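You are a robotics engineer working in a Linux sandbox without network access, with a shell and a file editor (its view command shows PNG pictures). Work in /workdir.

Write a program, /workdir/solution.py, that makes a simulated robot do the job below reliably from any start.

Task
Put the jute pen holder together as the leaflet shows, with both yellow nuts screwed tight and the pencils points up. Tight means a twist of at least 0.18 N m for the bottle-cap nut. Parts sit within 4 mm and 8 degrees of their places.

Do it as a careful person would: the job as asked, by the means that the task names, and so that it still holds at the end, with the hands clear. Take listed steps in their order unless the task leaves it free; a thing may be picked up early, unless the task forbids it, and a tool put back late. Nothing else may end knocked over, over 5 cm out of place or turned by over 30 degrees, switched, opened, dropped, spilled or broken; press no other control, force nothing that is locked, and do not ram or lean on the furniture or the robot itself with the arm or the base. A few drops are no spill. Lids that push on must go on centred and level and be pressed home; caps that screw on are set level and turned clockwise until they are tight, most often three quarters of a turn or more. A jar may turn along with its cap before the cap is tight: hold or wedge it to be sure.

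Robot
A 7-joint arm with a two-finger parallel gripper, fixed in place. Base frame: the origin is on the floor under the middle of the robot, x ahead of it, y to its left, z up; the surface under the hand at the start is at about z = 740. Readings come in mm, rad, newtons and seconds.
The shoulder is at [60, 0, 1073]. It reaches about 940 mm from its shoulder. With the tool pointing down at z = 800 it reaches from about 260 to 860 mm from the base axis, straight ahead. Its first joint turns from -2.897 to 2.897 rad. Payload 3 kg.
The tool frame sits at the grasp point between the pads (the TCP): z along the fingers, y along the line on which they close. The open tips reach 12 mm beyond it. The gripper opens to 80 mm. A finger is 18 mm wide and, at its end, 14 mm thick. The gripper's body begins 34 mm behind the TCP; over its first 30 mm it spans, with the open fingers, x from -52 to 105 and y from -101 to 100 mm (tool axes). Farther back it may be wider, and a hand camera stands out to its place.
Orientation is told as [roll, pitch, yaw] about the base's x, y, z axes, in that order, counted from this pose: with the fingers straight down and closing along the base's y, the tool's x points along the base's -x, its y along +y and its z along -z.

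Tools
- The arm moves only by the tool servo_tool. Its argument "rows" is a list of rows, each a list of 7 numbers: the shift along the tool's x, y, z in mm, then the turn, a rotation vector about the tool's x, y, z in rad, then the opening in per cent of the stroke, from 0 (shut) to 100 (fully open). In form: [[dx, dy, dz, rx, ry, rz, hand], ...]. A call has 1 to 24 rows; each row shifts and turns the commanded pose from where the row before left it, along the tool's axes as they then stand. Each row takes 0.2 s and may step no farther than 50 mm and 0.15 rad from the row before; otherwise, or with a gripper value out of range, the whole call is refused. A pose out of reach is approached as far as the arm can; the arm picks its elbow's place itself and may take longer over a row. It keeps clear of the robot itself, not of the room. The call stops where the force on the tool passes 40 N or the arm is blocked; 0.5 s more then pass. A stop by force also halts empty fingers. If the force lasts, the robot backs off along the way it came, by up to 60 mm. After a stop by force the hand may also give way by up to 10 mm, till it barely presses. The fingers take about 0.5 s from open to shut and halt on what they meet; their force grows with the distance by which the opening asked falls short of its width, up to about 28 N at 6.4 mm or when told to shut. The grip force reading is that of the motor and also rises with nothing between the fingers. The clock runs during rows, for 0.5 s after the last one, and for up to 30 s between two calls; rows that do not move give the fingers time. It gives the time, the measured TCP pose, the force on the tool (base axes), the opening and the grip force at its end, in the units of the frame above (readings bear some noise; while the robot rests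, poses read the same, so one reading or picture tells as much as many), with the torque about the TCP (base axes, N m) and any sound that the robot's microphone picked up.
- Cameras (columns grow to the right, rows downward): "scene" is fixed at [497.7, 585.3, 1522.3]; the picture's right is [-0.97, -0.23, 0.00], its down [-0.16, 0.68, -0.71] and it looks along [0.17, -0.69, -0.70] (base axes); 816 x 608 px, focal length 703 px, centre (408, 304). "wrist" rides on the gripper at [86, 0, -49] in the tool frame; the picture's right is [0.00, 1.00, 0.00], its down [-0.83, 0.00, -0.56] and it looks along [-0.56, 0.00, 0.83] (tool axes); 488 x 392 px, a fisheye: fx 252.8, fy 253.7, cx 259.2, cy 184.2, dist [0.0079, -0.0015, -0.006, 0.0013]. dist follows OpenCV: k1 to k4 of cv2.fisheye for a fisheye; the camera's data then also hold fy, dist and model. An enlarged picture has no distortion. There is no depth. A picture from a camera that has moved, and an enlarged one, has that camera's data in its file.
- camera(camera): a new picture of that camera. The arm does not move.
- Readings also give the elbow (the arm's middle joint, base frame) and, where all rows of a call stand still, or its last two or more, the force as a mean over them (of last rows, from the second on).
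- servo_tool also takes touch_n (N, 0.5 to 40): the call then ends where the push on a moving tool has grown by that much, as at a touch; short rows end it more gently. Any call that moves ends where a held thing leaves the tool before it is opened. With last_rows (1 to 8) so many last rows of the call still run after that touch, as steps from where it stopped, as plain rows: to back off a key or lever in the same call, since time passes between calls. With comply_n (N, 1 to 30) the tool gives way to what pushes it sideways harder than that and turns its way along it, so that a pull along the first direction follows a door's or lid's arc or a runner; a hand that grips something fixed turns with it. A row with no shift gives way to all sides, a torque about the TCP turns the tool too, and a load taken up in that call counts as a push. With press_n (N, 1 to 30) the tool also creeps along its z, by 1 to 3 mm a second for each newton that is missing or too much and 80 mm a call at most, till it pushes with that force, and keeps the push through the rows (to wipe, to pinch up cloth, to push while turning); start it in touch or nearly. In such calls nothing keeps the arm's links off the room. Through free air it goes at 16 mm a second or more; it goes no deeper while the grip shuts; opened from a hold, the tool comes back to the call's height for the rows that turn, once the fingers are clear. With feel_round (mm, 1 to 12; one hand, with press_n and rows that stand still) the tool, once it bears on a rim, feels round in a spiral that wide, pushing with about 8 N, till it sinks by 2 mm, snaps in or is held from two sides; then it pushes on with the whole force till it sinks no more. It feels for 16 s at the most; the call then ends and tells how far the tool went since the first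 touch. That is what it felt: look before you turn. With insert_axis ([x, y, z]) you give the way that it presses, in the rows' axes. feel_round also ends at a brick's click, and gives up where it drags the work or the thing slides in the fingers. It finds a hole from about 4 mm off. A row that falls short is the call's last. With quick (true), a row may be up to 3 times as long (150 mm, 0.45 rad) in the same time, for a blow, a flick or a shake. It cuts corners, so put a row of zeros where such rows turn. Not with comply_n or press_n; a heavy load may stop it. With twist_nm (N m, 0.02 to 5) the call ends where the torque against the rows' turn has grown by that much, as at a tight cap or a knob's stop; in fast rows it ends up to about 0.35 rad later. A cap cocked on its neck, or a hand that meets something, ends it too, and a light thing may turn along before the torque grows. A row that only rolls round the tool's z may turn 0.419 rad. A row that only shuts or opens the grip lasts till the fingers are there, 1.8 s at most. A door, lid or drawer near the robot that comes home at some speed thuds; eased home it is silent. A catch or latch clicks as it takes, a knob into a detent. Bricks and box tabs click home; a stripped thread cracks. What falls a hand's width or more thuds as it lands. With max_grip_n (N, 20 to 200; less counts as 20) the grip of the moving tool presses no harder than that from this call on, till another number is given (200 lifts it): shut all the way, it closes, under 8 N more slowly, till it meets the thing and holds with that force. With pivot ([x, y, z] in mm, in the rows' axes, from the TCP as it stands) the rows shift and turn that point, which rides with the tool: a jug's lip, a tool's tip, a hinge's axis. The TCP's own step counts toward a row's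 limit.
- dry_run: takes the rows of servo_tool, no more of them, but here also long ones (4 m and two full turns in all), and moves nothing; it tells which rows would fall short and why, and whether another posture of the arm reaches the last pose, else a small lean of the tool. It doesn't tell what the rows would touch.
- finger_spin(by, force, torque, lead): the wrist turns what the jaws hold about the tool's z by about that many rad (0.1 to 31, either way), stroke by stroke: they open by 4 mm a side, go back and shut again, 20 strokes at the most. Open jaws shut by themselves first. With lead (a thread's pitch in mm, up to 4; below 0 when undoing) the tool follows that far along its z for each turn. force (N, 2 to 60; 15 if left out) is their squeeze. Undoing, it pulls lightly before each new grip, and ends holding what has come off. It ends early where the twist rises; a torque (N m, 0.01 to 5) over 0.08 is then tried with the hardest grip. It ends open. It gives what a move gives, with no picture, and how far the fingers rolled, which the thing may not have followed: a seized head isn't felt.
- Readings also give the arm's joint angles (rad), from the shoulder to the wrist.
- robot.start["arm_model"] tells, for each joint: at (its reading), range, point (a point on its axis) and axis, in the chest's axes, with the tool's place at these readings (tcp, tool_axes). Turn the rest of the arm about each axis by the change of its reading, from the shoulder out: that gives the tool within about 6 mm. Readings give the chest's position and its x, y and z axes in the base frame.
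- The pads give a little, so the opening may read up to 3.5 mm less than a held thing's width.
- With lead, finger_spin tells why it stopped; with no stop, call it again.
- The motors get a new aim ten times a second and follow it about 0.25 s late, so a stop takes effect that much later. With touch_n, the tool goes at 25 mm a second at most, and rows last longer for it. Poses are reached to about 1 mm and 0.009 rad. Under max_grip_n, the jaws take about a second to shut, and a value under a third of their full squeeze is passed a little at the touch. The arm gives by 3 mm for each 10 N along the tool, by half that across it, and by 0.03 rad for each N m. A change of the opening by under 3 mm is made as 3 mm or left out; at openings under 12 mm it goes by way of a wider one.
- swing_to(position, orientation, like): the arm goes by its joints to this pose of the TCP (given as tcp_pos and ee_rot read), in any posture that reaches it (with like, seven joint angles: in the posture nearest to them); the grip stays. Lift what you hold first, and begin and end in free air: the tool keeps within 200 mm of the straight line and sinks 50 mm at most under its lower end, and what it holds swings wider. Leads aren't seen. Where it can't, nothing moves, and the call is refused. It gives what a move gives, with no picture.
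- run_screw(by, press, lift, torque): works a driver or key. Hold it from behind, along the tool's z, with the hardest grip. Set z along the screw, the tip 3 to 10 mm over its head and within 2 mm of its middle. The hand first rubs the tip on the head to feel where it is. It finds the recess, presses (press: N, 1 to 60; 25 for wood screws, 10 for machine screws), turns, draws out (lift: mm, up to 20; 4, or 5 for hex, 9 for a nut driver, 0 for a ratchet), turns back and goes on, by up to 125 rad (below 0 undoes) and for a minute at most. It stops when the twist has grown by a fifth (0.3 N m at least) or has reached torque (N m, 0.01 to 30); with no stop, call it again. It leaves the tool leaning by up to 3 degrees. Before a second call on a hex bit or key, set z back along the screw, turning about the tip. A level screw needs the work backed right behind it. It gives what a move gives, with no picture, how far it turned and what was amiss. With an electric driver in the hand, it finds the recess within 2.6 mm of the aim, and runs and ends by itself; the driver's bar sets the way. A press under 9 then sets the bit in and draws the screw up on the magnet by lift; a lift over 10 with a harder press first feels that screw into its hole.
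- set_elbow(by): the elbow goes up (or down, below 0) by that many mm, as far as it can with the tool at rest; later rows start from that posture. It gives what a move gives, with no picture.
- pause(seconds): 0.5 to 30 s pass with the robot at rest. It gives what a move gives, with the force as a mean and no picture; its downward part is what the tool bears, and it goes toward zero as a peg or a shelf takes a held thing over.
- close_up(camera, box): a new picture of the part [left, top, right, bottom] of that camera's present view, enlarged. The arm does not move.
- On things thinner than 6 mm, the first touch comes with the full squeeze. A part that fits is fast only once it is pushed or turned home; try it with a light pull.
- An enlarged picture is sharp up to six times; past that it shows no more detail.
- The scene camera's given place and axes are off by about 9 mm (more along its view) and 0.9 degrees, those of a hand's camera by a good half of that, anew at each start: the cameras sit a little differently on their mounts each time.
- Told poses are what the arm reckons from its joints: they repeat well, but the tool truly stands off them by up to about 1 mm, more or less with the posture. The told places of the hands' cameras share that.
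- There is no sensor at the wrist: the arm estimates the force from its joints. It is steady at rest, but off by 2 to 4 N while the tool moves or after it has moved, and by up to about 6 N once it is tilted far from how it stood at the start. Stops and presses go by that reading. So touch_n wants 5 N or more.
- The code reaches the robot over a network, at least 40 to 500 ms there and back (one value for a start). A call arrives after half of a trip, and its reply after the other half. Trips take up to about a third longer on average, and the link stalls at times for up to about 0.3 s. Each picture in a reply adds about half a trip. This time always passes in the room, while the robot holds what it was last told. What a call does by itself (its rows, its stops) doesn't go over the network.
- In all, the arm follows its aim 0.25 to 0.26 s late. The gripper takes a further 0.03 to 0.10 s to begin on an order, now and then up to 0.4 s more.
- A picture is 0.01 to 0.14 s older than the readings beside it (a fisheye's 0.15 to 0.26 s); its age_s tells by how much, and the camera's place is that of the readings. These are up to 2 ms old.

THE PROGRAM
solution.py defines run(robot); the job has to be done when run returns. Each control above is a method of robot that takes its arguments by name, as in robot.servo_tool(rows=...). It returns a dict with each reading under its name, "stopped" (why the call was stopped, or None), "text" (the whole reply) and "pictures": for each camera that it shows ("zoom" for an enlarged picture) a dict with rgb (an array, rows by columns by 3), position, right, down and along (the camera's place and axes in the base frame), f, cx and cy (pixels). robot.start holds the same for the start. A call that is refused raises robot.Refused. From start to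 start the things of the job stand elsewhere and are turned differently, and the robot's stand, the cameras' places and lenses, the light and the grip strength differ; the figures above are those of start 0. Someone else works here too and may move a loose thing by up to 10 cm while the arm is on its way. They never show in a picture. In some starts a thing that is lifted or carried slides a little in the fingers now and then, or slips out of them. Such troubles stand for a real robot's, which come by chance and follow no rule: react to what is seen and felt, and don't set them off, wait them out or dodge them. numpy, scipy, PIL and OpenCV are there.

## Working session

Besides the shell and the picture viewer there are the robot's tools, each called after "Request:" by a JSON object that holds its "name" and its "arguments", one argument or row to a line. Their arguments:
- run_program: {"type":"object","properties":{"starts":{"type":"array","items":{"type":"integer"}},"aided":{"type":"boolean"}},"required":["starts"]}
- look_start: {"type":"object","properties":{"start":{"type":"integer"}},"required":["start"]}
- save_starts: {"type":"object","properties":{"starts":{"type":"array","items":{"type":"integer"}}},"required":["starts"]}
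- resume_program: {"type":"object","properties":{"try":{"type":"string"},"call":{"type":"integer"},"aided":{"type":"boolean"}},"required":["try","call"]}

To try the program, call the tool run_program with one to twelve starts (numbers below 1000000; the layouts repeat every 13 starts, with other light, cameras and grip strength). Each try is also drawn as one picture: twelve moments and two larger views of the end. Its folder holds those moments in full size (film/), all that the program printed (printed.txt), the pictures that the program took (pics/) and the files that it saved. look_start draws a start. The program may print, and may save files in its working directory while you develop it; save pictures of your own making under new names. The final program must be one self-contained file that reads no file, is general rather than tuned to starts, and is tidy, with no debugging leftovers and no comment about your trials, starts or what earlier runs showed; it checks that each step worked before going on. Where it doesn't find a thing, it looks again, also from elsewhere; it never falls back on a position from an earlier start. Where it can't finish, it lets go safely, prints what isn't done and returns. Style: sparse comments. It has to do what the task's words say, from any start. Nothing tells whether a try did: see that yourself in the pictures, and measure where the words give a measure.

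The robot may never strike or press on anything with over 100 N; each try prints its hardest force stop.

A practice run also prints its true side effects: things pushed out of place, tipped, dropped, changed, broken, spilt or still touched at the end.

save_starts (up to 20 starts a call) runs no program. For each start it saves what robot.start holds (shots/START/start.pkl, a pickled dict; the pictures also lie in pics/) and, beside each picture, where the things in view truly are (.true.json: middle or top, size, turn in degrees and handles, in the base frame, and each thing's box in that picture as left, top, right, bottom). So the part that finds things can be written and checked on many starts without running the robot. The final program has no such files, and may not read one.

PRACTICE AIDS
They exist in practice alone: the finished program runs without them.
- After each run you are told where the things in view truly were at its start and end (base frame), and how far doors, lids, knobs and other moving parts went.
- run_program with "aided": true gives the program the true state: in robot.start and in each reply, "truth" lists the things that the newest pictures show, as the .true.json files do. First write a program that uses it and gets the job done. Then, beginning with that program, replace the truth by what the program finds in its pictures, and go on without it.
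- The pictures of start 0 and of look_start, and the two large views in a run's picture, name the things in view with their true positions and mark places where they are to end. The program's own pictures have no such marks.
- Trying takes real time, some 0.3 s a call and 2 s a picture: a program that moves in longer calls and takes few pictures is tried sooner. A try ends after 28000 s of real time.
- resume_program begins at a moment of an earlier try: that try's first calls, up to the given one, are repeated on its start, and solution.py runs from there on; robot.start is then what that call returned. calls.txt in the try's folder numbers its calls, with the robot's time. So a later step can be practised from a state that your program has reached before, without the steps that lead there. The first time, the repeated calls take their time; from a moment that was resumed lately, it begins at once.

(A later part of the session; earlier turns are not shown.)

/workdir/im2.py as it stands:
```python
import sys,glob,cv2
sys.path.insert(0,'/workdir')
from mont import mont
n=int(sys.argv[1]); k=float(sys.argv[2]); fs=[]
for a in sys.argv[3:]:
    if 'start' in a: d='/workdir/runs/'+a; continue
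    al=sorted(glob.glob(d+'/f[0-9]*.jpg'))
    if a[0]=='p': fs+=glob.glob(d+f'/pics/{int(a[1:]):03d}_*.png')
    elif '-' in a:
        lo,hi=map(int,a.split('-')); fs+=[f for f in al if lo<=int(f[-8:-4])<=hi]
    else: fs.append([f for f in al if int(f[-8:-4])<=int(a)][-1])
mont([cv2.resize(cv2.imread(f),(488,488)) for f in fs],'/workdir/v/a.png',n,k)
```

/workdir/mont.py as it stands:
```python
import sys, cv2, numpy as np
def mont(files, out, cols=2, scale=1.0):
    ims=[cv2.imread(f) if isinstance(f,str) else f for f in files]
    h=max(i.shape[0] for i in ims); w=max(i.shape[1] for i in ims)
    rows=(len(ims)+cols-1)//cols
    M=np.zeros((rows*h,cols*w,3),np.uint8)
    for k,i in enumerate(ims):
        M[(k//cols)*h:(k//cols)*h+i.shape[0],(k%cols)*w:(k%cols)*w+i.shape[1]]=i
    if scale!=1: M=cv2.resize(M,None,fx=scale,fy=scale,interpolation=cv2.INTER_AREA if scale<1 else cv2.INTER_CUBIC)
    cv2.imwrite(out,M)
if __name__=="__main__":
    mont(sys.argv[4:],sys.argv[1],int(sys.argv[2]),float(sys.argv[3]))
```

Request:
{"name": "run_program", "arguments": {
  "starts": [110,236,113,114,115,116,117,118,119,120,121,122],
  "aided": true
}}

```text
start 110: the program ran to its end; ended at 1180 s after 630 calls; force stops 0; side effects: none; picture: runs/048_start110/film.png
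truly, at the start (base frame, mm): marble pen holder base middle [517.0, 451.0, 773.0], turned -83.0 degrees; tall twine-wound can middle [303.0, 542.0, 798.0], turned 152.0 degrees; short twine-wound can middle [318.0, 667.0, 775.0], turned -55.0 degrees; white cotton reel middle [548.0, 632.0, 757.0], turned -8.0 degrees; white cotton reel middle [515.0, 710.0, 757.0], turned -127.0 degrees; plywood yoke middle [637.0, 457.0, 758.0], turned -88.0 degrees; red bangle middle [295.0, 455.0, 746.0], turned -94.0 degrees; green bangle middle [318.0, 342.0, 746.0], turned 82.0 degrees; green bangle middle [491.0, 187.0, 746.0], turned 69.0 degrees; red bangle middle [830.0, 216.0, 746.0], turned -9.0 degrees; orange divider middle [591.0, 660.0, 772.0], turned -88.0 degrees; blue divider middle [635.0, 662.0, 772.0], turned -88.0 degrees; red colouring pencil middle [622.0, 237.0, 758.0], turned -178.0 degrees; yellow colouring pencil middle [656.0, 238.0, 758.0], turned 2.0 degrees; blue colouring pencil middle [584.0, 235.0, 758.0], turned 2.0 degrees; bottle-cap nut middle [383.0, 531.0, 747.0], turned 92.0 degrees
truly, at the end (base frame, mm): marble pen holder base middle [515.0, 451.0, 773.0], turned -84.0 degrees; tall twine-wound can middle [528.0, 486.0, 816.0], turned 128.0 degrees; short twine-wound can middle [535.0, 420.0, 793.0], turned -72.0 degrees; white cotton reel middle [543.0, 348.0, 775.0], turned 79.0 degrees; white cotton reel middle [520.0, 558.0, 775.0], turned 170.0 degrees; plywood yoke middle [531.0, 452.0, 794.0], turned -83.0 degrees; red bangle middle [528.0, 485.0, 803.0], turned -108.0 degrees; green bangle middle [529.0, 487.0, 815.0], turned 77.0 degrees; green bangle middle [536.0, 421.0, 803.0], turned -24.0 degrees; red bangle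 middle [536.0, 420.0, 815.0], turned 57.0 degrees; orange divider middle [536.0, 420.0, 816.0], turned -82.0 degrees; blue divider middle [535.0, 419.0, 816.0], turned 8.0 degrees; red colouring pencil middle [470.0, 489.0, 828.0], turned 3.0 degrees; yellow colouring pencil middle [475.0, 447.0, 828.0], turned 81.0 degrees; blue colouring pencil middle [479.0, 404.0, 828.0], turned 76.0 degrees; bottle-cap nut middle [519.0, 557.0, 804.0], turned 74.0 degrees
calls 630 clock 1180.3 left 0 setbacks 0

start 236: the program ran to its end; ended at 1213 s after 669 calls; force stops 0; side effects: none; picture: runs/048_start236/film.png
truly, at the start (base frame, mm): marble pen holder base middle [613.0, 289.0, 773.0], turned -101.0 degrees; tall twine-wound can middle [614.0, 502.0, 798.0], turned -72.0 degrees; short twine-wound can middle [371.0, 407.0, 775.0], turned 125.0 degrees; white cotton reel middle [592.0, 582.0, 757.0], turned -76.0 degrees; white cotton reel middle [758.0, 528.0, 757.0], turned 46.0 degrees; plywood yoke middle [729.0, 244.0, 758.0], turned -95.0 degrees; red bangle middle [524.0, -23.0, 746.0], turned -152.0 degrees; green bangle middle [406.0, -7.0, 746.0], turned -159.0 degrees; green bangle middle [404.0, 96.0, 746.0], turned 97.0 degrees; red bangle middle [535.0, 75.0, 746.0], turned 17.0 degrees; orange divider middle [711.0, 451.0, 772.0], turned -95.0 degrees; blue divider middle [755.0, 447.0, 772.0], turned -95.0 degrees; red colouring pencil middle [685.0, 27.0, 758.0], turned 175.0 degrees; yellow colouring pencil middle [720.0, 24.0, 758.0], turned -5.0 degrees; blue colouring pencil middle [648.0, 31.0, 758.0], turned -5.0 degrees; bottle-cap nut middle [479.0, 209.0, 747.0], turned -11.0 degrees
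truly, at the end (base frame, mm): marble pen holder base middle [613.0, 290.0, 773.0], turned -102.0 degrees; tall twine-wound can middle [635.0, 320.0, 816.0], turned -85.0 degrees; short twine-wound can middle [623.0, 255.0, 793.0], turned 103.0 degrees; white cotton reel middle [650.0, 389.0, 775.0], turned -178.0 degrees; white cotton reel middle [607.0, 184.0, 775.0], turned 13.0 degrees; plywood yoke middle [629.0, 287.0, 794.0], turned -102.0 degrees; red bangle middle [622.0, 256.0, 815.0], turned 157.0 degrees; green bangle middle [623.0, 255.0, 803.0], turned 138.0 degrees; green bangle middle [635.0, 320.0, 815.0], turned 105.0 degrees; red bangle middle [635.0, 319.0, 803.0], turned 36.0 degrees; orange divider middle [623.0, 256.0, 816.0], turned -101.0 degrees; blue divider middle [624.0, 255.0, 816.0], turned -12.0 degrees; red colouring pencil middle [581.0, 340.0, 828.0], turned -9.0 degrees; yellow colouring pencil middle [575.0, 301.0, 829.0], turned 64.0 degrees; blue colouring pencil middle [564.0, 258.0, 828.0], turned 64.0 degrees; bottle-cap nut middle [607.0, 184.0, 804.0], turned -39.0 degrees
calls 669 clock 1212.7 left 0 setbacks 0

start 113: the program ran to its end; ended at 1236 s after 716 calls; force stops 0; side effects: none; picture: runs/048_start113/film.png
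truly, at the start (base frame, mm): marble pen holder base middle [589.0, 275.0, 773.0], turned -83.0 degrees; tall twine-wound can middle [663.0, 498.0, 798.0], turned -116.0 degrees; short twine-wound can middle [444.0, 515.0, 775.0], turned -165.0 degrees; white cotton reel middle [590.0, 526.0, 757.0], turned -92.0 degrees; white cotton reel middle [827.0, 419.0, 757.0], turned 110.0 degrees; plywood yoke middle [772.0, 256.0, 758.0], turned -94.0 degrees; red bangle middle [422.0, 341.0, 746.0], turned -152.0 degrees; green bangle middle [404.0, 53.0, 746.0], turned -60.0 degrees; green bangle middle [617.0, 80.0, 746.0], turned 131.0 degrees; red bangle middle [493.0, -85.0, 746.0], turned -1.0 degrees; orange divider middle [749.0, 463.0, 772.0], turned -94.0 degrees; blue divider middle [793.0, 460.0, 772.0], turned -94.0 degrees; red colouring pencil middle [732.0, 39.0, 758.0], turned 176.0 degrees; yellow colouring pencil middle [766.0, 36.0, 758.0], turned -4.0 degrees; blue colouring pencil middle [695.0, 41.0, 758.0], turned -4.0 degrees; bottle-cap nut middle [482.0, 60.0, 747.0], turned -14.0 degrees
truly, at the end (base frame, mm): marble pen holder base middle [588.0, 276.0, 773.0], turned -84.0 degrees; tall twine-wound can middle [600.0, 311.0, 816.0], turned -131.0 degrees; short twine-wound can middle [609.0, 244.0, 793.0], turned 176.0 degrees; white cotton reel middle [592.0, 383.0, 775.0], turned 175.0 degrees; white cotton reel middle [616.0, 173.0, 775.0], turned -60.0 degrees; plywood yoke middle [605.0, 277.0, 794.0], turned -84.0 degrees; red bangle middle [600.0, 311.0, 803.0], turned -165.0 degrees; green bangle middle [610.0, 245.0, 803.0], turned -115.0 degrees; green bangle middle [599.0, 311.0, 815.0], turned 118.0 degrees; red bangle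 middle [609.0, 244.0, 815.0], turned -36.0 degrees; orange divider middle [610.0, 244.0, 816.0], turned -80.0 degrees; blue divider middle [610.0, 244.0, 816.0], turned 10.0 degrees; red colouring pencil middle [542.0, 312.0, 828.0], turned 28.0 degrees; yellow colouring pencil middle [547.0, 271.0, 828.0], turned 63.0 degrees; blue colouring pencil middle [552.0, 230.0, 829.0], turned 58.0 degrees; bottle-cap nut middle [616.0, 173.0, 804.0], turned -35.0 degrees
Trying to fit the blue pencil: the blue pencil does not pass the base.
calls 716 clock 1236.1 left 0 setbacks 1

start 114: the program ran to its end; ended at 1245 s after 681 calls; force stops 0; side effects: none; picture: runs/048_start114/film.png
truly, at the start (base frame, mm): marble pen holder base middle [713.0, 172.0, 773.0], turned -94.0 degrees; tall twine-wound can middle [779.0, 463.0, 798.0], turned -134.0 degrees; short twine-wound can middle [672.0, 370.0, 775.0], turned -139.0 degrees; white cotton reel middle [712.0, 465.0, 757.0], turned 104.0 degrees; white cotton reel middle [490.0, 102.0, 757.0], turned 65.0 degrees; plywood yoke middle [843.0, 174.0, 758.0], turned -90.0 degrees; red bangle middle [531.0, 211.0, 746.0], turned 150.0 degrees; green bangle middle [643.0, -58.0, 746.0], turned 71.0 degrees; green bangle middle [579.0, 96.0, 746.0], turned -2.0 degrees; red bangle middle [500.0, -89.0, 746.0], turned 122.0 degrees; orange divider middle [805.0, 379.0, 772.0], turned -90.0 degrees; blue divider middle [849.0, 379.0, 772.0], turned -90.0 degrees; red colouring pencil middle [820.0, -45.0, 758.0], turned -180.0 degrees; yellow colouring pencil middle [854.0, -45.0, 758.0], turned 0.0 degrees; blue colouring pencil middle [782.0, -46.0, 758.0], turned 0.0 degrees; bottle-cap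 nut middle [522.0, 457.0, 747.0], turned -154.0 degrees
truly, at the end (base frame, mm): marble pen holder base middle [712.0, 174.0, 773.0], turned -94.0 degrees; tall twine-wound can middle [731.0, 205.0, 816.0], turned -107.0 degrees; short twine-wound can middle [725.0, 140.0, 793.0], turned -157.0 degrees; white cotton reel middle [735.0, 278.0, 775.0], turned 19.0 degrees; white cotton reel middle [720.0, 68.0, 775.0], turned 10.0 degrees; plywood yoke middle [728.0, 171.0, 794.0], turned -94.0 degrees; red bangle middle [731.0, 205.0, 803.0], turned 145.0 degrees; green bangle middle [726.0, 141.0, 803.0], turned 26.0 degrees; green bangle middle [731.0, 204.0, 815.0], turned 3.0 degrees; red bangle middle [726.0, 140.0, 815.0], turned 88.0 degrees; orange divider middle [726.0, 140.0, 816.0], turned -94.0 degrees; blue divider middle [726.0, 140.0, 816.0], turned -4.0 degrees; red colouring pencil middle [675.0, 218.0, 828.0], turned 21.0 degrees; yellow colouring pencil middle [672.0, 177.0, 828.0], turned 52.0 degrees; blue colouring pencil middle [669.0, 134.0, 828.0], turned 60.0 degrees; bottle-cap nut middle [735.0, 277.0, 804.0], turned 37.0 degrees
calls 681 clock 1244.7 left 0 setbacks 0

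start 115: the program ran to its end; ended at 1060 s after 651 calls; force stops 0; side effects: none; picture: runs/048_start115/film.png
truly, at the start (base frame, mm): marble pen holder base middle [566.0, 252.0, 773.0], turned -97.0 degrees; tall twine-wound can middle [400.0, 438.0, 798.0], turned -172.0 degrees; short twine-wound can middle [432.0, 538.0, 775.0], turned 77.0 degrees; white cotton reel middle [580.0, 511.0, 757.0], turned -33.0 degrees; white cotton reel middle [484.0, 396.0, 757.0], turned 178.0 degrees; plywood yoke middle [680.0, 243.0, 758.0], turned -95.0 degrees; red bangle middle [348.0, 220.0, 746.0], turned 129.0 degrees; green bangle middle [375.0, 71.0, 746.0], turned 172.0 degrees; green bangle middle [769.0, 17.0, 746.0], turned -63.0 degrees; red bangle middle [483.0, 56.0, 746.0], turned 164.0 degrees; orange divider middle [661.0, 451.0, 772.0], turned -95.0 degrees; blue divider middle [705.0, 447.0, 772.0], turned -95.0 degrees; red colouring pencil middle [637.0, 27.0, 758.0], turned 175.0 degrees; yellow colouring pencil middle [671.0, 24.0, 758.0], turned -5.0 degrees; blue colouring pencil middle [600.0, 30.0, 758.0], turned -5.0 degrees; bottle-cap nut middle [565.0, 426.0, 747.0], turned -174.0 degrees
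truly, at the end (base frame, mm): marble pen holder base middle [566.0, 252.0, 773.0], turned -96.0 degrees; tall twine-wound can middle [585.0, 283.0, 816.0], turned 175.0 degrees; short twine-wound can middle [579.0, 218.0, 793.0], turned 61.0 degrees; white cotton reel middle [594.0, 354.0, 775.0], turned 29.0 degrees; white cotton reel middle [570.0, 145.0, 775.0], turned 78.0 degrees; plywood yoke middle [582.0, 250.0, 794.0], turned -96.0 degrees; red bangle middle [586.0, 283.0, 803.0], turned 113.0 degrees; green bangle middle [584.0, 282.0, 815.0], turned 175.0 degrees; green bangle middle [578.0, 218.0, 803.0], turned -60.0 degrees; red bangle middle [580.0, 218.0, 815.0], turned 97.0 degrees; orange divider middle [579.0, 218.0, 816.0], turned -96.0 degrees; blue divider middle [580.0, 218.0, 816.0], turned -7.0 degrees; red colouring pencil middle [530.0, 298.0, 828.0], turned -9.0 degrees; yellow colouring pencil middle [525.0, 256.0, 828.0], turned 63.0 degrees; blue colouring pencil middle [519.0, 215.0, 829.0], turned 63.0 degrees; bottle-cap nut middle [594.0, 355.0, 804.0], turned 155.0 degrees
calls 651 clock 1060.2 left 0 setbacks 0

start 116: the program ran to its end; ended at 1169 s after 678 calls; force stops 0; side effects: none; picture: runs/048_start116/film.png
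truly, at the start (base frame, mm): marble pen holder base middle [534.0, 326.0, 773.0], turned -84.0 degrees; tall twine-wound can middle [434.0, 558.0, 798.0], turned -88.0 degrees; short twine-wound can middle [532.0, 551.0, 775.0], turned -34.0 degrees; white cotton reel middle [301.0, 450.0, 757.0], turned -87.0 degrees; white cotton reel middle [316.0, 539.0, 757.0], turned 3.0 degrees; plywood yoke middle [678.0, 336.0, 758.0], turned -87.0 degrees; red bangle middle [464.0, 84.0, 746.0], turned -85.0 degrees; green bangle middle [360.0, 182.0, 746.0], turned 138.0 degrees; green bangle middle [323.0, 71.0, 746.0], turned 148.0 degrees; red bangle middle [554.0, 128.0, 746.0], turned -120.0 degrees; orange divider middle [629.0, 539.0, 772.0], turned -87.0 degrees; blue divider middle [673.0, 541.0, 772.0], turned -87.0 degrees; red colouring pencil middle [667.0, 116.0, 758.0], turned -177.0 degrees; yellow colouring pencil middle [701.0, 118.0, 758.0], turned 3.0 degrees; blue colouring pencil middle [629.0, 114.0, 758.0], turned 3.0 degrees; bottle-cap nut middle [665.0, 643.0, 747.0], turned -3.0 degrees
truly, at the end (base frame, mm): marble pen holder base middle [534.0, 327.0, 773.0], turned -84.0 degrees; tall twine-wound can middle [546.0, 361.0, 816.0], turned -110.0 degrees; short twine-wound can middle [553.0, 297.0, 793.0], turned -9.0 degrees; white cotton reel middle [561.0, 225.0, 775.0], turned -180.0 degrees; white cotton reel middle [540.0, 433.0, 775.0], turned 1.0 degrees; plywood yoke middle [549.0, 329.0, 794.0], turned -84.0 degrees; red bangle middle [555.0, 297.0, 815.0], turned -139.0 degrees; green bangle middle [547.0, 361.0, 815.0], turned 144.0 degrees; green bangle middle [554.0, 296.0, 803.0], turned 84.0 degrees; red bangle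 middle [547.0, 361.0, 803.0], turned -113.0 degrees; orange divider middle [553.0, 295.0, 816.0], turned -85.0 degrees; blue divider middle [553.0, 295.0, 816.0], turned 6.0 degrees; red colouring pencil middle [488.0, 365.0, 828.0], turned 58.0 degrees; yellow colouring pencil middle [493.0, 323.0, 828.0], turned 69.0 degrees; blue colouring pencil middle [495.0, 279.0, 829.0], turned 70.0 degrees; bottle-cap nut middle [539.0, 433.0, 804.0], turned 128.0 degrees
calls 678 clock 1168.5 left 0 setbacks 0

start 117: the program ran to its end; ended at 1036 s after 635 calls; force stops 0; side effects: none; picture: runs/048_start117/film.png
truly, at the start (base frame, mm): marble pen holder base middle [678.0, -79.0, 773.0], turned -136.0 degrees; tall twine-wound can middle [807.0, 162.0, 798.0], turned -94.0 degrees; short twine-wound can middle [900.0, 121.0, 775.0], turned -110.0 degrees; white cotton reel middle [697.0, 173.0, 757.0], turned -174.0 degrees; white cotton reel middle [531.0, -177.0, 757.0], turned 7.0 degrees; plywood yoke middle [764.0, -166.0, 758.0], turned -134.0 degrees; red bangle middle [349.0, -275.0, 746.0], turned -34.0 degrees; green bangle middle [675.0, -253.0, 746.0], turned 59.0 degrees; green bangle middle [418.0, -29.0, 746.0], turned 107.0 degrees; red bangle middle [680.0, -404.0, 746.0], turned -27.0 degrees; orange divider middle [879.0, 7.0, 772.0], turned -134.0 degrees; blue divider middle [911.0, -23.0, 772.0], turned -134.0 degrees; red colouring pencil middle [594.0, -307.0, 758.0], turned 136.0 degrees; yellow colouring pencil middle [617.0, -334.0, 758.0], turned -44.0 degrees; blue colouring pencil middle [567.0, -281.0, 758.0], turned -44.0 degrees; bottle-cap nut middle [494.0, 71.0, 747.0], turned -160.0 degrees
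truly, at the end (base frame, mm): marble pen holder base middle [678.0, -77.0, 773.0], turned -137.0 degrees; tall twine-wound can middle [714.0, -66.0, 816.0], turned -111.0 degrees; short twine-wound can middle [665.0, -111.0, 793.0], turned 175.0 degrees; white cotton reel middle [767.0, -17.0, 775.0], turned 168.0 degrees; white cotton reel middle [613.0, -160.0, 775.0], turned -60.0 degrees; plywood yoke middle [690.0, -90.0, 794.0], turned -137.0 degrees; red bangle middle [666.0, -111.0, 815.0], turned -92.0 degrees; green bangle middle [713.0, -67.0, 815.0], turned -8.0 degrees; green bangle middle [666.0, -112.0, 803.0], turned 10.0 degrees; red bangle middle [713.0, -66.0, 803.0], turned -4.0 degrees; orange divider middle [664.0, -111.0, 816.0], turned -137.0 degrees; blue divider middle [664.0, -111.0, 816.0], turned -47.0 degrees; red colouring pencil middle [681.0, -17.0, 828.0], turned -80.0 degrees; yellow colouring pencil middle [648.0, -49.0, 829.0], turned 28.0 degrees; blue colouring pencil middle [620.0, -75.0, 829.0], turned 29.0 degrees; bottle-cap nut middle [612.0, -160.0, 804.0], turned 39.0 degrees
calls 635 clock 1036.2 left 0 setbacks 0

start 118: the program ran to its end; ended at 1089 s after 636 calls; force stops 0; side effects: none; picture: runs/048_start118/film.png
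truly, at the start (base frame, mm): marble pen holder base middle [281.0, -543.0, 773.0], turned 176.0 degrees; tall twine-wound can middle [551.0, -402.0, 798.0], turned 43.0 degrees; short twine-wound can middle [478.0, -555.0, 775.0], turned -91.0 degrees; white cotton reel middle [353.0, -367.0, 757.0], turned 56.0 degrees; white cotton reel middle [553.0, -591.0, 757.0], turned 168.0 degrees; plywood yoke middle [278.0, -686.0, 758.0], turned 178.0 degrees; red bangle middle [113.0, -444.0, 746.0], turned -2.0 degrees; green bangle middle [68.0, -548.0, 746.0], turned 11.0 degrees; green bangle middle [-15.0, -701.0, 746.0], turned -96.0 degrees; red bangle middle [129.0, -315.0, 746.0], turned 60.0 degrees; orange divider middle [485.0, -658.0, 772.0], turned 178.0 degrees; blue divider middle [483.0, -702.0, 772.0], turned 178.0 degrees; red colouring pencil middle [60.0, -653.0, 758.0], turned 88.0 degrees; yellow colouring pencil middle [59.0, -688.0, 758.0], turned -92.0 degrees; blue colouring pencil middle [62.0, -616.0, 758.0], turned -92.0 degrees; bottle-cap nut middle [264.0, -408.0, 747.0], turned 65.0 degrees
truly, at the end (base frame, mm): marble pen holder base middle [281.0, -543.0, 773.0], turned 176.0 degrees; tall twine-wound can middle [313.0, -562.0, 816.0], turned 18.0 degrees; short twine-wound can middle [248.0, -557.0, 793.0], turned -112.0 degrees; white cotton reel middle [175.0, -552.0, 775.0], turned -39.0 degrees; white cotton reel middle [385.0, -566.0, 775.0], turned 104.0 degrees; plywood yoke middle [280.0, -560.0, 794.0], turned 176.0 degrees; red bangle middle [247.0, -557.0, 815.0], turned -66.0 degrees; green bangle middle [313.0, -562.0, 815.0], turned 3.0 degrees; green bangle middle [247.0, -557.0, 803.0], turned -80.0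 degrees; red bangle middle [312.0, -562.0, 803.0], turned 77.0 degrees; orange divider middle [247.0, -556.0, 816.0], turned 176.0 degrees; blue divider middle [247.0, -557.0, 816.0], turned -94.0 degrees; red colouring pencil middle [326.0, -505.0, 828.0], turned -65.0 degrees; yellow colouring pencil middle [284.0, -502.0, 828.0], turned -31.0 degrees; blue colouring pencil middle [243.0, -500.0, 829.0], turned -37.0 degrees; bottle-cap nut middle [175.0, -552.0, 804.0], turned 29.0 degrees
calls 636 clock 1088.5 left 0 setbacks 0

start 119: the program ran to its end; ended at 1226 s after 651 calls; force stops 2, the hardest at 47 N; side effects: none; picture: runs/048_start119/film.png
truly, at the start (base frame, mm): marble pen holder base middle [613.0, 289.0, 773.0], turned -101.0 degrees; tall twine-wound can middle [613.0, 502.0, 798.0], turned -72.0 degrees; short twine-wound can middle [371.0, 407.0, 775.0], turned 125.0 degrees; white cotton reel middle [591.0, 583.0, 757.0], turned -76.0 degrees; white cotton reel middle [758.0, 528.0, 757.0], turned 46.0 degrees; plywood yoke middle [729.0, 244.0, 758.0], turned -95.0 degrees; red bangle middle [524.0, -23.0, 746.0], turned -152.0 degrees; green bangle middle [406.0, -7.0, 746.0], turned -159.0 degrees; green bangle middle [404.0, 96.0, 746.0], turned 97.0 degrees; red bangle middle [535.0, 76.0, 746.0], turned 17.0 degrees; orange divider middle [711.0, 452.0, 772.0], turned -95.0 degrees; blue divider middle [755.0, 448.0, 772.0], turned -95.0 degrees; red colouring pencil middle [685.0, 28.0, 758.0], turned 175.0 degrees; yellow colouring pencil middle [720.0, 25.0, 758.0], turned -5.0 degrees; blue colouring pencil middle [648.0, 31.0, 758.0], turned -5.0 degrees; bottle-cap nut middle [479.0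, 210.0, 747.0], turned -11.0 degrees
truly, at the end (base frame, mm): marble pen holder base middle [612.0, 292.0, 773.0], turned -102.0 degrees; tall twine-wound can middle [634.0, 321.0, 816.0], turned -82.0 degrees; short twine-wound can middle [621.0, 256.0, 793.0], turned 103.0 degrees; white cotton reel middle [650.0, 392.0, 775.0], turned 37.0 degrees; white cotton reel middle [606.0, 186.0, 775.0], turned 19.0 degrees; plywood yoke middle [628.0, 288.0, 794.0], turned -103.0 degrees; red bangle middle [621.0, 257.0, 815.0], turned 157.0 degrees; green bangle middle [619.0, 257.0, 803.0], turned 130.0 degrees; green bangle middle [634.0, 320.0, 815.0], turned 106.0 degrees; red bangle middle [634.0, 321.0, 803.0], turned 34.0 degrees; orange divider middle [620.0, 256.0, 816.0], turned -102.0 degrees; blue divider middle [619.0, 256.0, 816.0], turned -12.0 degrees; red colouring pencil middle [581.0, 342.0, 828.0], turned -9.0 degrees; yellow colouring pencil middle [572.0, 301.0, 828.0], turned 63.0 degrees; blue colouring pencil middle [563.0, 259.0, 829.0], turned 64.0 degrees; bottle-cap nut middle [606.0, 186.0, 804.0], turned -80.0 degrees
calls 651 clock 1226.3 left 0 setbacks 0

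start 120: the program ran to its end; ended at 810 s after 497 calls; force stops 0; side effects: ph yoke is still touched; picture: runs/048_start120/film.png
truly, at the start (base frame, mm): marble pen holder base middle [508.0, 405.0, 773.0], turned -88.0 degrees; tall twine-wound can middle [293.0, 559.0, 798.0], turned -110.0 degrees; short twine-wound can middle [367.0, 645.0, 775.0], turned -180.0 degrees; white cotton reel middle [336.0, 451.0, 757.0], turned 21.0 degrees; white cotton reel middle [377.0, 229.0, 757.0], turned -142.0 degrees; plywood yoke middle [662.0, 361.0, 758.0], turned -90.0 degrees; red bangle middle [325.0, 367.0, 746.0], turned 68.0 degrees; green bangle middle [311.0, 166.0, 746.0], turned 179.0 degrees; green bangle middle [450.0, 170.0, 746.0], turned 99.0 degrees; red bangle middle [781.0, 153.0, 746.0], turned 171.0 degrees; orange divider middle [626.0, 566.0, 772.0], turned -90.0 degrees; blue divider middle [670.0, 566.0, 772.0], turned -90.0 degrees; red colouring pencil middle [636.0, 142.0, 758.0], turned 180.0 degrees; yellow colouring pencil middle [670.0, 142.0, 758.0], turned 0.0 degrees; blue colouring pencil middle [598.0, 142.0, 758.0], turned 0.0 degrees; bottle-cap nut middle [473.0, 706.0, 747.0], turned -72.0 degrees
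truly, at the end (base frame, mm): marble pen holder base middle [508.0, 405.0, 773.0], turned -88.0 degrees; tall twine-wound can middle [495.0, 432.0, 805.0], turned -90.0 degrees; short twine-wound can middle [525.0, 372.0, 793.0], turned 141.0 degrees; white cotton reel middle [527.0, 301.0, 775.0], turned 130.0 degrees; plywood yoke middle [523.0, 404.0, 838.0], turned 92.0 degrees; red bangle middle [325.0, 367.0, 746.0], turned 68.0 degrees; green bangle middle [311.0, 166.0, 746.0], turned 179.0 degrees; green bangle middle [450.0, 170.0, 746.0], turned 99.0 degrees; red bangle middle [781.0, 153.0, 746.0], turned 171.0 degrees; orange divider middle [626.0, 566.0, 772.0], turned -90.0 degrees; blue divider middle [670.0, 566.0, 772.0], turned -90.0 degrees; red colouring pencil middle [636.0, 142.0, 758.0], turned 180.0 degrees; yellow colouring pencil middle [670.0, 142.0, 758.0], turned 0.0 degrees; blue colouring pencil middle [598.0, 142.0, 758.0], turned 0.0 degrees; bottle-cap nut middle [473.0, 706.0, 747.0], turned -72.0 degrees; bottle-cap nut middle [414.0, -8.0, 747.0], turned 38.0 degrees
Trying to fit the reel: the grip missed.
Trying to fit the yoke: the yoke does not sit in the hand as it should.
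Trying to fit the yoke: the yoke has slid in the fingers.
Trying to fit the yoke: the yoke has slid in the fingers.
Trying to fit the yoke: the yoke slipped out.
Trying to fit the yoke: the yoke has slid in the fingers.
Trying to fit the yoke: the yoke has slid in the fingers.
Trying to fit the yoke: the yoke has slid in the fingers.
Trying to fit the yoke: the yoke has slid in the fingers.
Trying to fit the yoke: the yoke has slid in the fingers.
Trying to fit the yoke: the yoke has slid in the fingers.
n check_hold
    raise Setback(f"the {self.mover.held.kind} has slid in the fingers")
          ~~~~~~~^^^^^^^^^^^^^^^^^^^^^^^^^^^^^^^^^^^^^^^^^^^^^^^^^^^^^^^
  File "solution.py", line 2636, in _sb
    if _S[n] > _LIM[0] or _S["clock"] > _LIM[1]: raise KeyboardInterrupt("dev abort")
                                                 ^^^^^^^^^^^^^^^^^^^^^^^^^^^^^^^^^^^^
KeyboardInterrupt: dev abort

calls 497 clock 809.4 left 18 setbacks 12

start 121: the program ran to its end; ended at 1186 s after 673 calls; force stops 0; side effects: none; picture: runs/048_start121/film.png
truly, at the start (base frame, mm): marble pen holder base middle [488.0, 563.0, 773.0], turned -55.0 degrees; tall twine-wound can middle [261.0, 650.0, 798.0], turned -169.0 degrees; short twine-wound can middle [348.0, 542.0, 775.0], turned -25.0 degrees; white cotton reel middle [283.0, 441.0, 757.0], turned 63.0 degrees; white cotton reel middle [341.0, 744.0, 757.0], turned -2.0 degrees; plywood yoke middle [588.0, 630.0, 758.0], turned -52.0 degrees; red bangle middle [372.0, 332.0, 746.0], turned -95.0 degrees; green bangle middle [455.0, 266.0, 746.0], turned -116.0 degrees; green bangle middle [589.0, 413.0, 746.0], turned 35.0 degrees; red bangle middle [628.0, 328.0, 746.0], turned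 -116.0 degrees; orange divider middle [432.0, 769.0, 772.0], turned -52.0 degrees; blue divider middle [467.0, 796.0, 772.0], turned -52.0 degrees; red colouring pencil middle [704.0, 442.0, 758.0], turned -142.0 degrees; yellow colouring pencil middle [731.0, 463.0, 758.0], turned 38.0 degrees; blue colouring pencil middle [674.0, 419.0, 758.0], turned 38.0 degrees; bottle-cap nut middle [185.0, 744.0, 747.0], turned -125.0 degrees
truly, at the end (base frame, mm): marble pen holder base middle [486.0, 563.0, 773.0], turned -55.0 degrees; tall twine-wound can middle [480.0, 600.0, 816.0], turned 175.0 degrees; short twine-wound can middle [518.0, 546.0, 793.0], turned -29.0 degrees; white cotton reel middle [559.0, 487.0, 775.0], turned -2.0 degrees; white cotton reel middle [440.0, 658.0, 775.0], turned -78.0 degrees; plywood yoke middle [499.0, 572.0, 794.0], turned -55.0 degrees; red bangle middle [481.0, 599.0, 803.0], turned -91.0 degrees; green bangle middle [519.0, 546.0, 803.0], turned -161.0 degrees; green bangle middle [480.0, 599.0, 815.0], turned 20.0 degrees; red bangle middle [519.0, 545.0, 815.0], turned -141.0 degrees; orange divider middle [520.0, 546.0, 816.0], turned 124.0 degrees; blue divider middle [520.0, 545.0, 816.0], turned 34.0 degrees; red colouring pencil middle [429.0, 575.0, 828.0], turned 57.0 degrees; yellow colouring pencil middle [453.0, 540.0, 828.0], turned 86.0 degrees; blue colouring pencil middle [476.0, 506.0, 828.0], turned 86.0 degrees; bottle-cap nut middle [440.0, 659.0, 804.0], turned -33.0 degrees
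calls 673 clock 1185.5 left 0 setbacks 0

start 122: the program ran to its end; ended at 1106 s after 652 calls; force stops 0; side effects: none; picture: runs/048_start122/film.png
truly, at the start (base frame, mm): marble pen holder base middle [603.0, -232.0, 773.0], turned -136.0 degrees; tall twine-wound can middle [848.0, -15.0, 798.0], turned -98.0 degrees; short twine-wound can middle [656.0, 87.0, 775.0], turned -57.0 degrees; white cotton reel middle [949.0, -65.0, 757.0], turned -70.0 degrees; white cotton reel middle [612.0, -93.0, 757.0], turned 159.0 degrees; plywood yoke middle [737.0, -311.0, 758.0], turned -135.0 degrees; red bangle middle [277.0, -283.0, 746.0], turned -78.0 degrees; green bangle middle [418.0, -378.0, 746.0], turned -87.0 degrees; green bangle middle [411.0, -197.0, 746.0], turned 157.0 degrees; red bangle middle [636.0, -410.0, 746.0], turned 23.0 degrees; orange divider middle [857.0, -141.0, 772.0], turned -135.0 degrees; blue divider middle [888.0, -172.0, 772.0], turned -135.0 degrees; red colouring pencil middle [565.0, -449.0, 758.0], turned 135.0 degrees; yellow colouring pencil middle [589.0, -473.0, 758.0], turned -45.0 degrees; blue colouring pencil middle [538.0, -422.0, 758.0], turned -45.0 degrees; bottle-cap nut middle [704.0, 13.0, 747.0], turned -31.0 degrees
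truly, at the end (base frame, mm): marble pen holder base middle [603.0, -230.0, 773.0], turned -136.0 degrees; tall twine-wound can middle [640.0, -218.0, 816.0], turned -113.0 degrees; short twine-wound can middle [592.0, -265.0, 793.0], turned -93.0 degrees; white cotton reel middle [540.0, -315.0, 775.0], turned 93.0 degrees; white cotton reel middle [689.0, -169.0, 775.0], turned -159.0 degrees; plywood yoke middle [616.0, -242.0, 794.0], turned -136.0 degrees; red bangle middle [592.0, -265.0, 815.0], turned -124.0 degrees; green bangle middle [592.0, -265.0, 803.0], turned -123.0 degrees; green bangle middle [639.0, -218.0, 815.0], turned 172.0 degrees; red bangle middle [641.0, -219.0, 803.0], turned 127.0 degrees; orange divider middle [592.0, -265.0, 816.0], turned -136.0 degrees; blue divider middle [591.0, -265.0, 816.0], turned -46.0 degrees; red colouring pencil middle [604.0, -171.0, 828.0], turned -18.0 degrees; yellow colouring pencil middle [575.0, -201.0, 828.0], turned 12.0 degrees; blue colouring pencil middle [541.0, -230.0, 829.0], turned 12.0 degrees; bottle-cap nut middle [690.0, -169.0, 804.0], turned -95.0 degrees
calls 652 clock 1106.1 left 0 setbacks 0
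```

```bash
cd /workdir; python an.py 048_start120 | cut -c1-330 | head -16; grep -n -B14 -A12 "passed 40\|force on" runs/048_start119/log.txt | cut -c1-210 | head -70
```

```text
##### 048_start120

   0 short can      c0.0+0.1 t-0 rm12.0 sl 90: 100 |put c0.0 rm12.0 l0: 97 b87 98 b86 94 > low18.3 95 True
  86 tall can       c0.0+0.0 t-0 rm12.0 sl 203: 99 |put c0.0 rm12.0 l0: 86 b85 87 b91 90 > low18.6 91 True
 112 reel           c0.1+0.0 t-10 rm12.0 sl 233: 87 <!!! SETBACK the grip missed>
 122 reel           c0.1+0.0 t-10 rm12.0 sl 232: 2 <SEARCH reel [336.18 450.81 756.74]> 82 <CONFIRM True reel [424.7 471.2 756.9] tilt 0 TRUTH [([425.0, 471.0, 757.0], 21.0, 0), ([377.0, 229.0, 757.0], -142.0, 0)]> False
 140 reel           c0.1+0.3 t-10 rm7.8 sl 179: 83 |put c2.1 rm8.5 l0: 89 b75 84 b90 80 > low18.3 93 True
 167 reel           c0.1+0.0 t-10 rm12.0 sl 118: 87 |put c2.4 rm9.6 l0: 82 b69 84 b96 84 > low18.3 95 True
 194 yoke           c2.6+0.3 t-0 rm5.5 sl 133: 81 |put c1.0 rm5.5 l0: 24(e12.8) <!!! SETBACK the yoke does not sit in the hand as it should>
 209 yoke           |put c1.0 rm5.5 l0: 38(e13.4) b64 <!!! SETBACK the yoke has slid in the fingers>
 212 yoke           |put c0.3 rm12.0 l0: 56(e13.7) b55 54 t57 54(e6.3) > 54(e5.5) s84 61(e3.6) 67(e2.7) s50 <!!! SETBACK the yoke has slid in the fingers>
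 231 yoke           73 |put c0.3 rm12.0 l0: 80 low16.9
 242 yoke           c2.6+0.3 t-0 rm5.5 sl 133: 82 |put c0.9 rm5.8 l0: <stopped: stopped in row 4: the held thing left the tool; the commanded> <!!! SETBACK the yoke slipped out>
 256 yoke           <SEARCH yoke [663.8  360.89 865.65]> 75 <CONFIRM True yoke [642.7 345.1 758.3] tilt 12 TRUTH [([642.0, 346.0, 758.0], -112.0, 12)]> False
 270 yoke           c4.4+1.7 t16 rm5.8 sl 49: 79 |put c0.3 rm12.0 l0: 60(e3.4) b55 61(e4.7) t0 73 > 67 s71 78 71 s72 80 74 s96 73 73 s96 <!!! SETBACK the yoke has slid in the fingers>
 312 yoke           |put c7.2 rm11.8 l0: 79(e1.7) b57 79(e1.8) t11 74 > 75 s90 69 76 s92 69 78 s88 <!!! SETBACK the yoke has slid in the fingers>
206-[ 211  389.6]   sight (88, 'short can') foot 95.3 offset [-0.1  -0.39  0.  ]
207-[ 214  395.9]       move ok err [0.24 0.52 0.09] mrad [-5.  2.  6.] F [1.3, 0.7, 0.5] touch
208-[ 215  395.9]     fit yoke           sh 0.71 d [-0.   -0.03 -0.02] deg [-0.1  0.  -0. ] 0.3s
209-[ 215  395.9]         truth err [0.08 1.58 1.65] tilt 0 mine 0.2
210-[ 215  395.9]   passed foot 80.7
211-[ 216  395.9]     fit yoke           sh 0.68 d [-0.    0.02  0.  ] deg [-0. -0. -0.] 0.3s
212-[ 216  395.9]         truth err [0.06 1.59 1.65] tilt 0 mine 0.2
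213-[ 216  395.9]     fit base           sh 0.68 d [-0.18 -0.07  0.1 ] deg [0.1 0.  0. ] 0.4s
214-[ 216  395.9]         truth err [-0.71  1.59  0.52] tilt 0 mine 0.1
215-[ 216  395.9]   sight (66, 'base') foot 80.7 offset [-0.18 -0.07  0.  ]
216-[ 219  403.7]       move ok err [ 0.22  0.5  -0.63] mrad [ 5.  2. -2.] F [-0.4, -0.6, -0.6] touch
217-[ 220  403.7]     fit yoke           sh 0.63 d [-0.43  0.    0.03] deg [-0.  -0.1  0. ] 0.2s
218-[ 220  403.7]         truth err [-0.86  1.69  1.04] tilt 0 mine 0.5
219-[ 220  403.7]   passed foot 58.9
220:[ 221  407.1]   stopped: stopped in row 7: the force on the tool passed its limit at 47 N (the readings are from after the stop); the commanded pose is now the measured one F [1.3, -2.4, 1.9] T [0.05, 0.09,
221-[ 221  407.1]       move STOP err [ 0.4  -0.1   2.21] mrad [-0. -1. -0.] F [1.3, -2.4, 1.9] touch
222-[ 221  407.1]   lowered foot 53.2 F [1.3, -2.4, 1.9]
223-[ 222  408.5]       grip (40,) -> 39.9 0.0 F [1.1, -1.3, -1.0]
224-[ 225  411.6]     fit yoke           sh 0.67 d [-0.21 -0.83  0.68] deg [ 0.3 -0.2  0.3] 0.3s
225-[ 225  411.6]         truth err [-0.03  0.72  1.59] tilt 0 mine 0.3
226-[ 225  411.6]   traced True
227-[ 225  411.6] === STEP fit the nut [105.  16.  60.]
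228-[ 225  411.6] STATE nut
229-[ 225  411.6]   plan c0.1+0.0 w30 at [ 0.  0. 12.] tilt -10 pick hd 131 roll -0 op 44 rm 12.0 slack 195
230-[ 230  420.1]     fit nut            sh 1.00 d [ 0.17  0.   -0.72] deg [-0.  0.  0.] 0.1s
231-[ 230  420.1]         truth err [-0.27  0.4   0.19] tilt 0 mine 0.0
232-[ 232  425.0]       move ok err [ 0.02 -0.06 -0.06] mrad [ 2. -0. -1.] F [0.4, -0.7, 1.0] touch
--
300-[ 294  570.2]   stopped: stopped in row 2: the torque grew by the amount asked; the commanded pose is now the measured one F [0.2, -0.7, 0.0] T [-0.37, 0.18, -0.53]
301-[ 294  570.2]       move STOP err [-0.   -0.44 -0.04] mrad [ -3.  -3. 288.] F [0.2, -0.7, 0.0] T [-0.37, 0.18, -0.53]
302-[ 295  573.6]       move ok err [-1.4  -1.44  0.26] mrad [ 1.  0. 12.] F [-4.3, -4.9, 2.2] T [-0.13, 0.1, 0.08]
303-[ 296  575.3]       grip (36,) -> 35.7 0.0 F [0.1, -1.6, -0.4] T [-0.02, 0.12, -0.16] off [-1.5  -1.34  0.36]
304-[ 296  575.3]   twist T
305-[ 299  578.4]     fit base           sh 0.78 d [-0.2   2.11  0.63] deg [ 0.   0.  -1.3] 0.2s
306-[ 299  578.4]         truth err [-0.52  1.15  1.05] tilt 0 mine 0.0
307-[ 300  578.4]     fit nut            sh 0.92 d [-0.25  0.45 -0.91] deg [-0.7 -0.3  0. ] 0.1s
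308-[ 300  578.4]         truth err [ 0.03  1.58 -0.  ] tilt 0 mine 0.7
309-[ 300  578.4]   tight after 1080
310-[ 300  578.4] === STEP fit the nut [-105.   16.   60.]
311-[ 300  578.4] STATE nut
312-[ 300  578.4]   plan c0.1+0.0 w30 at [ 0.  0. 12.] tilt -10 pick hd 132 roll -0 op 44 rm 12.0 slack 233
313-[ 304  586.9]     fit nut            sh 1.00 d [ 0.28 -0.15 -0.83] deg [-0.  0.  0.] 0.0s
314:[ 306  591.6]   stopped: stopped in row 9: the force on the tool passed its limit at 40 N (the readings are from after the stop); the commanded pose is now the measured one F [0.3, -0.9, 2.4] T [-0.14, 0.05
315-[ 306  591.6]       move STOP err [-0.44  0.17 -0.26] mrad [-1.  1.  5.] F [0.3, -0.9, 2.4] touch
316-[ 307  593.1]       grip (16,) -> 28.9 38.1 F [0.6, -0.6, 0.6]
317-[ 309  596.2]   taken width 28.9
318-[ 309  596.2]   put seat [-105.   16.   60.] c0.1 hd 140 op 38 rm 7.0 lift 0
319-[ 318  609.7]     fit nut            sh 0.96 d [ 0.   -0.06  0.67] deg [-0. -0. -0.] 0.1s
320-[ 318  609.7]     fit base           sh 0.83 d [ 0.64 -0.24 -0.06] deg [ 0.  -0.  -0.1] 0.2s
321-[ 318  609.7]         truth err [0.11 0.91 0.35] tilt 0 mine 0.0
322-[ 320  612.8]     fit nut            sh 0.93 d [-0.    0.01 -0.15] deg [ 0. -0. -0.] 0.1s
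323-[ 320  612.8]     fit base           sh 0.98 d [ 0.03 -0.09  0.02] deg [-0. -0.  0.] 0.1s
324-[ 320  612.8]         truth err [0.18 0.81 0.43] tilt 0 mine 0.0
325-[ 320  612.8]   sight (66, 'base') foot 80.8 offset [ 0.03 -0.09  0.  ]
326-[ 323  618.7]       move ok err [-0.53  0.51 -0.11] mrad [1. 1. 1.] F [2.0, -0.2, -0.3] touch
```

```bash
cd /workdir && awk -F'[][ ]+' '$2>=194 && $2<=242' runs/048_start120/log.txt | grep -v "STATE" | cut -c1-150; python im2.py 4 0.75 048_start120/ 205-245
```

```text
[ 194  334.1]     fit reel           sh 0.95 d [ 0.15  0.11 -0.63] deg [ 1.2  0.9 -0. ] 0.1s
[ 194  334.1]         truth err [-0.07 -0.67 -0.79] tilt 0 mine 1.5
[ 194  334.1]   traced True
[ 194  334.1] === STEP fit the yoke [ 0. 16. 52.]
[ 194  334.1]   plan c2.6+0.3 w32 at [79.  0.  4.] tilt -0 pick hd 178 roll -0 op 46 rm 5.5 slack 133
[ 199  343.0]     fit yoke           sh 0.81 d [-1.06 -0.1   0.4 ] deg [ 0.  -0.   0.1] 0.2s
[ 199  343.0]         truth err [-0.41 -0.05  0.75] tilt 0 mine 0.0
[ 201  347.5]       move ok err [ 0.38  1.05 -0.31] mrad [-0.  0. -3.] F [-1.7, 0.0, 0.5] touch
[ 202  348.8]       grip (18,) -> 31.1 19.9 F [-2.1, -0.4, 0.2]
[ 204  351.7]   taken width 31.1
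[ 204  351.7]   put seat [ 0. 16. 52.] c1.0 hd -180 op 40 rm 5.5 lift 0
[ 209  357.2]     fit yoke           sh 0.05 d [-1.13 -0.07 -1.05] deg [-0.  -0.7  0. ] 0.3s
[ 209  357.2]     fit yoke           sh 0.04 d [6.34 0.01 6.18] deg [-0.1  6.7  0. ] 0.3s
[ 209  357.2]     fit yoke           sh 0.08 d [-2.86  0.01 -4.64] deg [-0.1 14.  -0.2] 0.3s
[ 209  357.2]         truth err [-0.84 -5.46  9.33] tilt 31 mine 14.0
[ 209  357.2]     fit yoke           sh 0.24 d [-1.61  0.   -2.59] deg [-0.1 11.3 -0. ] 0.3s
[ 209  357.2]         truth err [-0.96 -8.83  9.17] tilt 31 mine 31.4
[ 209  357.2]     fit yoke           sh 0.14 d [14.18  0.13 11.  ] deg [-0.   7.2 -0.4] 0.2s
[ 209  357.2]     fit yoke           sh 0.08 d [-5.07 -0.01 -7.47] deg [-0.1  6.9 -0.2] 0.3s
[ 209  357.2]     fit yoke           sh 0.03 d [ -8.46  -0.05 -12.77] deg [ 0.   1.9 -0. ] 0.2s
[ 209  357.2] !!! SETBACK the yoke does not sit in the hand as it should
[ 209  357.2] === STEP fit the yoke [ 0. 16. 52.]
[ 209  357.2]   put seat [ 0. 16. 52.] c1.0 hd -180 op 40 rm 5.5 lift 0
[ 211  361.0]     fit yoke           sh 0.05 d [-1.2  -0.08 -1.03] deg [-0.  -0.8  0.1] 0.3s
[ 211  361.0]     fit yoke           sh 0.04 d [ 6.42 -0.02  6.28] deg [-0.1  6.5  0.2] 0.3s
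[ 211  361.0]     fit yoke           sh 0.04 d [1.83 0.03 3.39] deg [ 0.2 -2.8 -0. ] 0.3s
[ 211  361.0]     fit yoke           sh 0.38 d [-5.51 -0.   -6.36] deg [-0.3 10.1 -1.3] 0.3s
[ 211  361.0]         truth err [  1.11 -10.75   7.91] tilt 31 mine 30.2
[ 211  361.0]     fit yoke           sh 0.16 d [13.99  0.07 11.64] deg [ 0.1  6.2 -0.5] 0.2s
[ 211  361.0]     fit yoke           sh 0.05 d [-8.16 -0.01 -9.49] deg [-0.1  5.5 -0.3] 0.3s
[ 211  361.0]     fit yoke           sh 0.04 d [ -8.04  -0.02 -13.16] deg [ 0.1  1.9 -0.1] 0.2s
[ 211  361.0]     fit base           sh 0.64 d [ 0.5  -0.44  0.2 ] deg [ 0.  -0.  -0.1] 0.2s
[ 211  361.0]         truth err [-0.14 -0.8   0.05] tilt 0 mine 0.0
[ 211  361.0] !!! SETBACK the yoke has slid in the fingers
[ 212  368.4]       move ok err [ 0.   -0.8  -0.37] mrad [0. 0. 0.] F [-1.6, 0.2, -0.9] touch
[ 212  368.4] === STEP fit the yoke [ 0. 16. 52.]
[ 212  368.4]   put seat [ 0. 16. 52.] c0.3 hd -179 op 40 rm 12.0 lift 0
[ 216  372.8]     fit yoke           sh 0.56 d [-0.3   0.05  0.12] deg [-0.1  0.1  0.2] 0.3s
[ 216  372.8]         truth err [  1.26 -13.67   0.59] tilt 0 mine 0.3
[ 216  372.8]     fit base           sh 0.55 d [0.38 0.05 0.22] deg [ 0. -0. -0.] 0.2s
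[ 216  372.8]         truth err [ 0.24 -0.74  0.06] tilt 0 mine 0.0
[ 218  375.9]     fit yoke           sh 0.54 d [-0.87  0.07  0.01] deg [-0.2 -0.  -0. ] 0.3s
[ 218  375.9]     fit tall can       sh 0.58 d [-0.61 -0.16  0.  ] deg [-0.  0.  0.] 0.1s
[ 218  375.9]   sight (135, 'tall can') foot 149.9 offset [-0.61 -0.16  0.  ]
[ 221  382.0]       move ok err [-0.57  0.48 -0.47] mrad [-0.  1. -1.] F [0.3, 0.0, 1.3] touch
[ 222  382.0]     fit yoke           sh 0.39 d [-0.14 -0.15 -0.03] deg [ 0.3  0.  -0.1] 0.3s
[ 222  382.0]     fit yoke           sh 0.54 d [ 8.1   0.05 -0.22] deg [0.4 0.6 1.3] 0.3s
[ 222  382.0]         truth err [-1.14 -6.19 -0.2 ] tilt 1 mine 0.8
[ 222  382.0]     fit yoke           sh 0.05 d [ 1.8  -0.02  5.52] deg [-0.1 -1.6 -0.4] 0.3s
[ 222  382.0]   passed foot 127.4
[ 224  385.6]     fit yoke           sh 0.40 d [-0.2  -0.08  0.  ] deg [ 0.1 -0.3 -0.1] 0.3s
[ 224  385.6]     fit yoke           sh 0.54 d [ 9.08 -0.05  0.11] deg [-0.2 -0.2  0.2] 0.3s
[ 224  385.6]         truth err [ 0.97 -5.27  1.11] tilt 0 mine 0.5
[ 224  385.6]     fit yoke           sh 0.05 d [0.67 0.02 5.  ] deg [ 0.2 -1.5 -0. ] 0.3s
[ 224  385.6]     fit short can      sh 0.84 d [0.21 0.21 0.  ] deg [ 0. -0.  0.] 0.1s
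[ 224  385.6]         truth err [ 0.49 -1.02 -0.16] tilt 0 mine 0.0
[ 224  385.6]   sight (88, 'short can') foot 97.0 offset [0.21 0.21 0.  ]
[ 227  392.3]       move ok err [-0.04 -0.12 -0.2 ] mrad [ 1. -0. -5.] F [0.8, -0.5, 2.8] touch
[ 228  392.3]     fit yoke           sh 0.24 d [ 0.9   0.01 -0.03] deg [-0.2 -4.2  0. ] 0.3s
[ 228  392.3]     fit yoke           sh 0.21 d [ 1.43 -0.14 -0.35] deg [-0.3 -3.8 -0.6] 0.3s
[ 228  392.3]     fit yoke           sh 0.03 d [-0.57  0.   -1.98] deg [ 0.4 -1.8  0.2] 0.3s
[ 228  392.3]     fit yoke           sh 0.04 d [ 0.2  -0.03  5.04] deg [-0.2  0.  -0.1] 0.3s
[ 228  392.3]     fit yoke           sh 0.61 d [8.05 0.17 3.67] deg [-0.8  5.1  1.3] 0.3s
[ 228  392.3]         truth err [ 0.2  -3.38 -1.26] tilt 15 mine 15.0
[ 228  392.3]     fit yoke           sh 0.04 d [ 2.13 -0.07  7.92] deg [-0.1 -4.  -0.1] 0.3s
[ 228  392.3]     fit yoke           sh 0.11 d [ 1.12  0.07 -2.1 ] deg [ 0.1 10.3 -0.2] 0.2s
[ 230  396.2]     fit yoke           sh 0.67 d [0.55 0.06 0.64] deg [-0.2 -3.4  0. ] 0.3s
[ 230  396.2]         truth err [ 0.41 -2.6  -0.33] tilt 18 mine 18.3
[ 230  396.2]     fit short can      sh 0.50 d [ 0.25 -0.04  0.  ] deg [-0. -0.  0.] 0.1s
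[ 230  396.2]         truth err [ 0.53 -1.26 -0.16] tilt 0 mine 0.0
[ 230  396.2]   sight (88, 'short can') foot 110.5 offset [ 0.25 -0.04  0.  ]
[ 230  396.2] !!! SETBACK the yoke has slid in the fingers
[ 231  400.6]       move ok err [-0.16 -0.19  0.17] mrad [0. 0. 0.] F [0.9, 0.4, 0.2] touch
[ 231  400.6] === STEP fit the yoke [ 0. 16. 52.]
[ 232  400.6]     fit yoke           sh 0.73 d [2.72 0.   0.74] deg [-0.  -0.1 -0. ] 0.3s
[ 232  400.6]         truth err [-0.1   0.6  -0.09] tilt 18 mine 18.4
[ 232  400.6]   put seat [ 48.03 152.97  16.  ] c0.3 hd 178 op 40 rm 12.0 lift 0
[ 236  406.1]     fit yoke           sh 0.80 d [-0.93 -0.    0.31] deg [ 0.1  0.2 -0. ] 0.3s
[ 236  406.1]         truth err [-0.49 -0.66  0.91] tilt 0 mine 0.3
[ 238  410.5]       move ok err [ 0.4  -0.1   1.14] mrad [ 2. -0. -0.] F [-0.2, -0.7, 0.8] touch
[ 239  412.3]       move ok err [0.2  0.1  1.82] mrad [1. 1. 0.] F [-1.0, -0.5, 2.9] touch
[ 239  412.3]   lowered foot 16.9 F [-1.0, -0.5, 2.9]
[ 240  413.6]       grip (40,) -> 40.0 0.0 F [-0.3, -0.8, 0.9]
[ 242  416.5] === STEP fit the yoke [ 0. 16. 52.]
[ 242  416.5]   plan c2.6+0.3 w32 at [79.  0.  4.] tilt -0 pick hd 178 roll 0 op 46 rm 5.5 slack 133
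```

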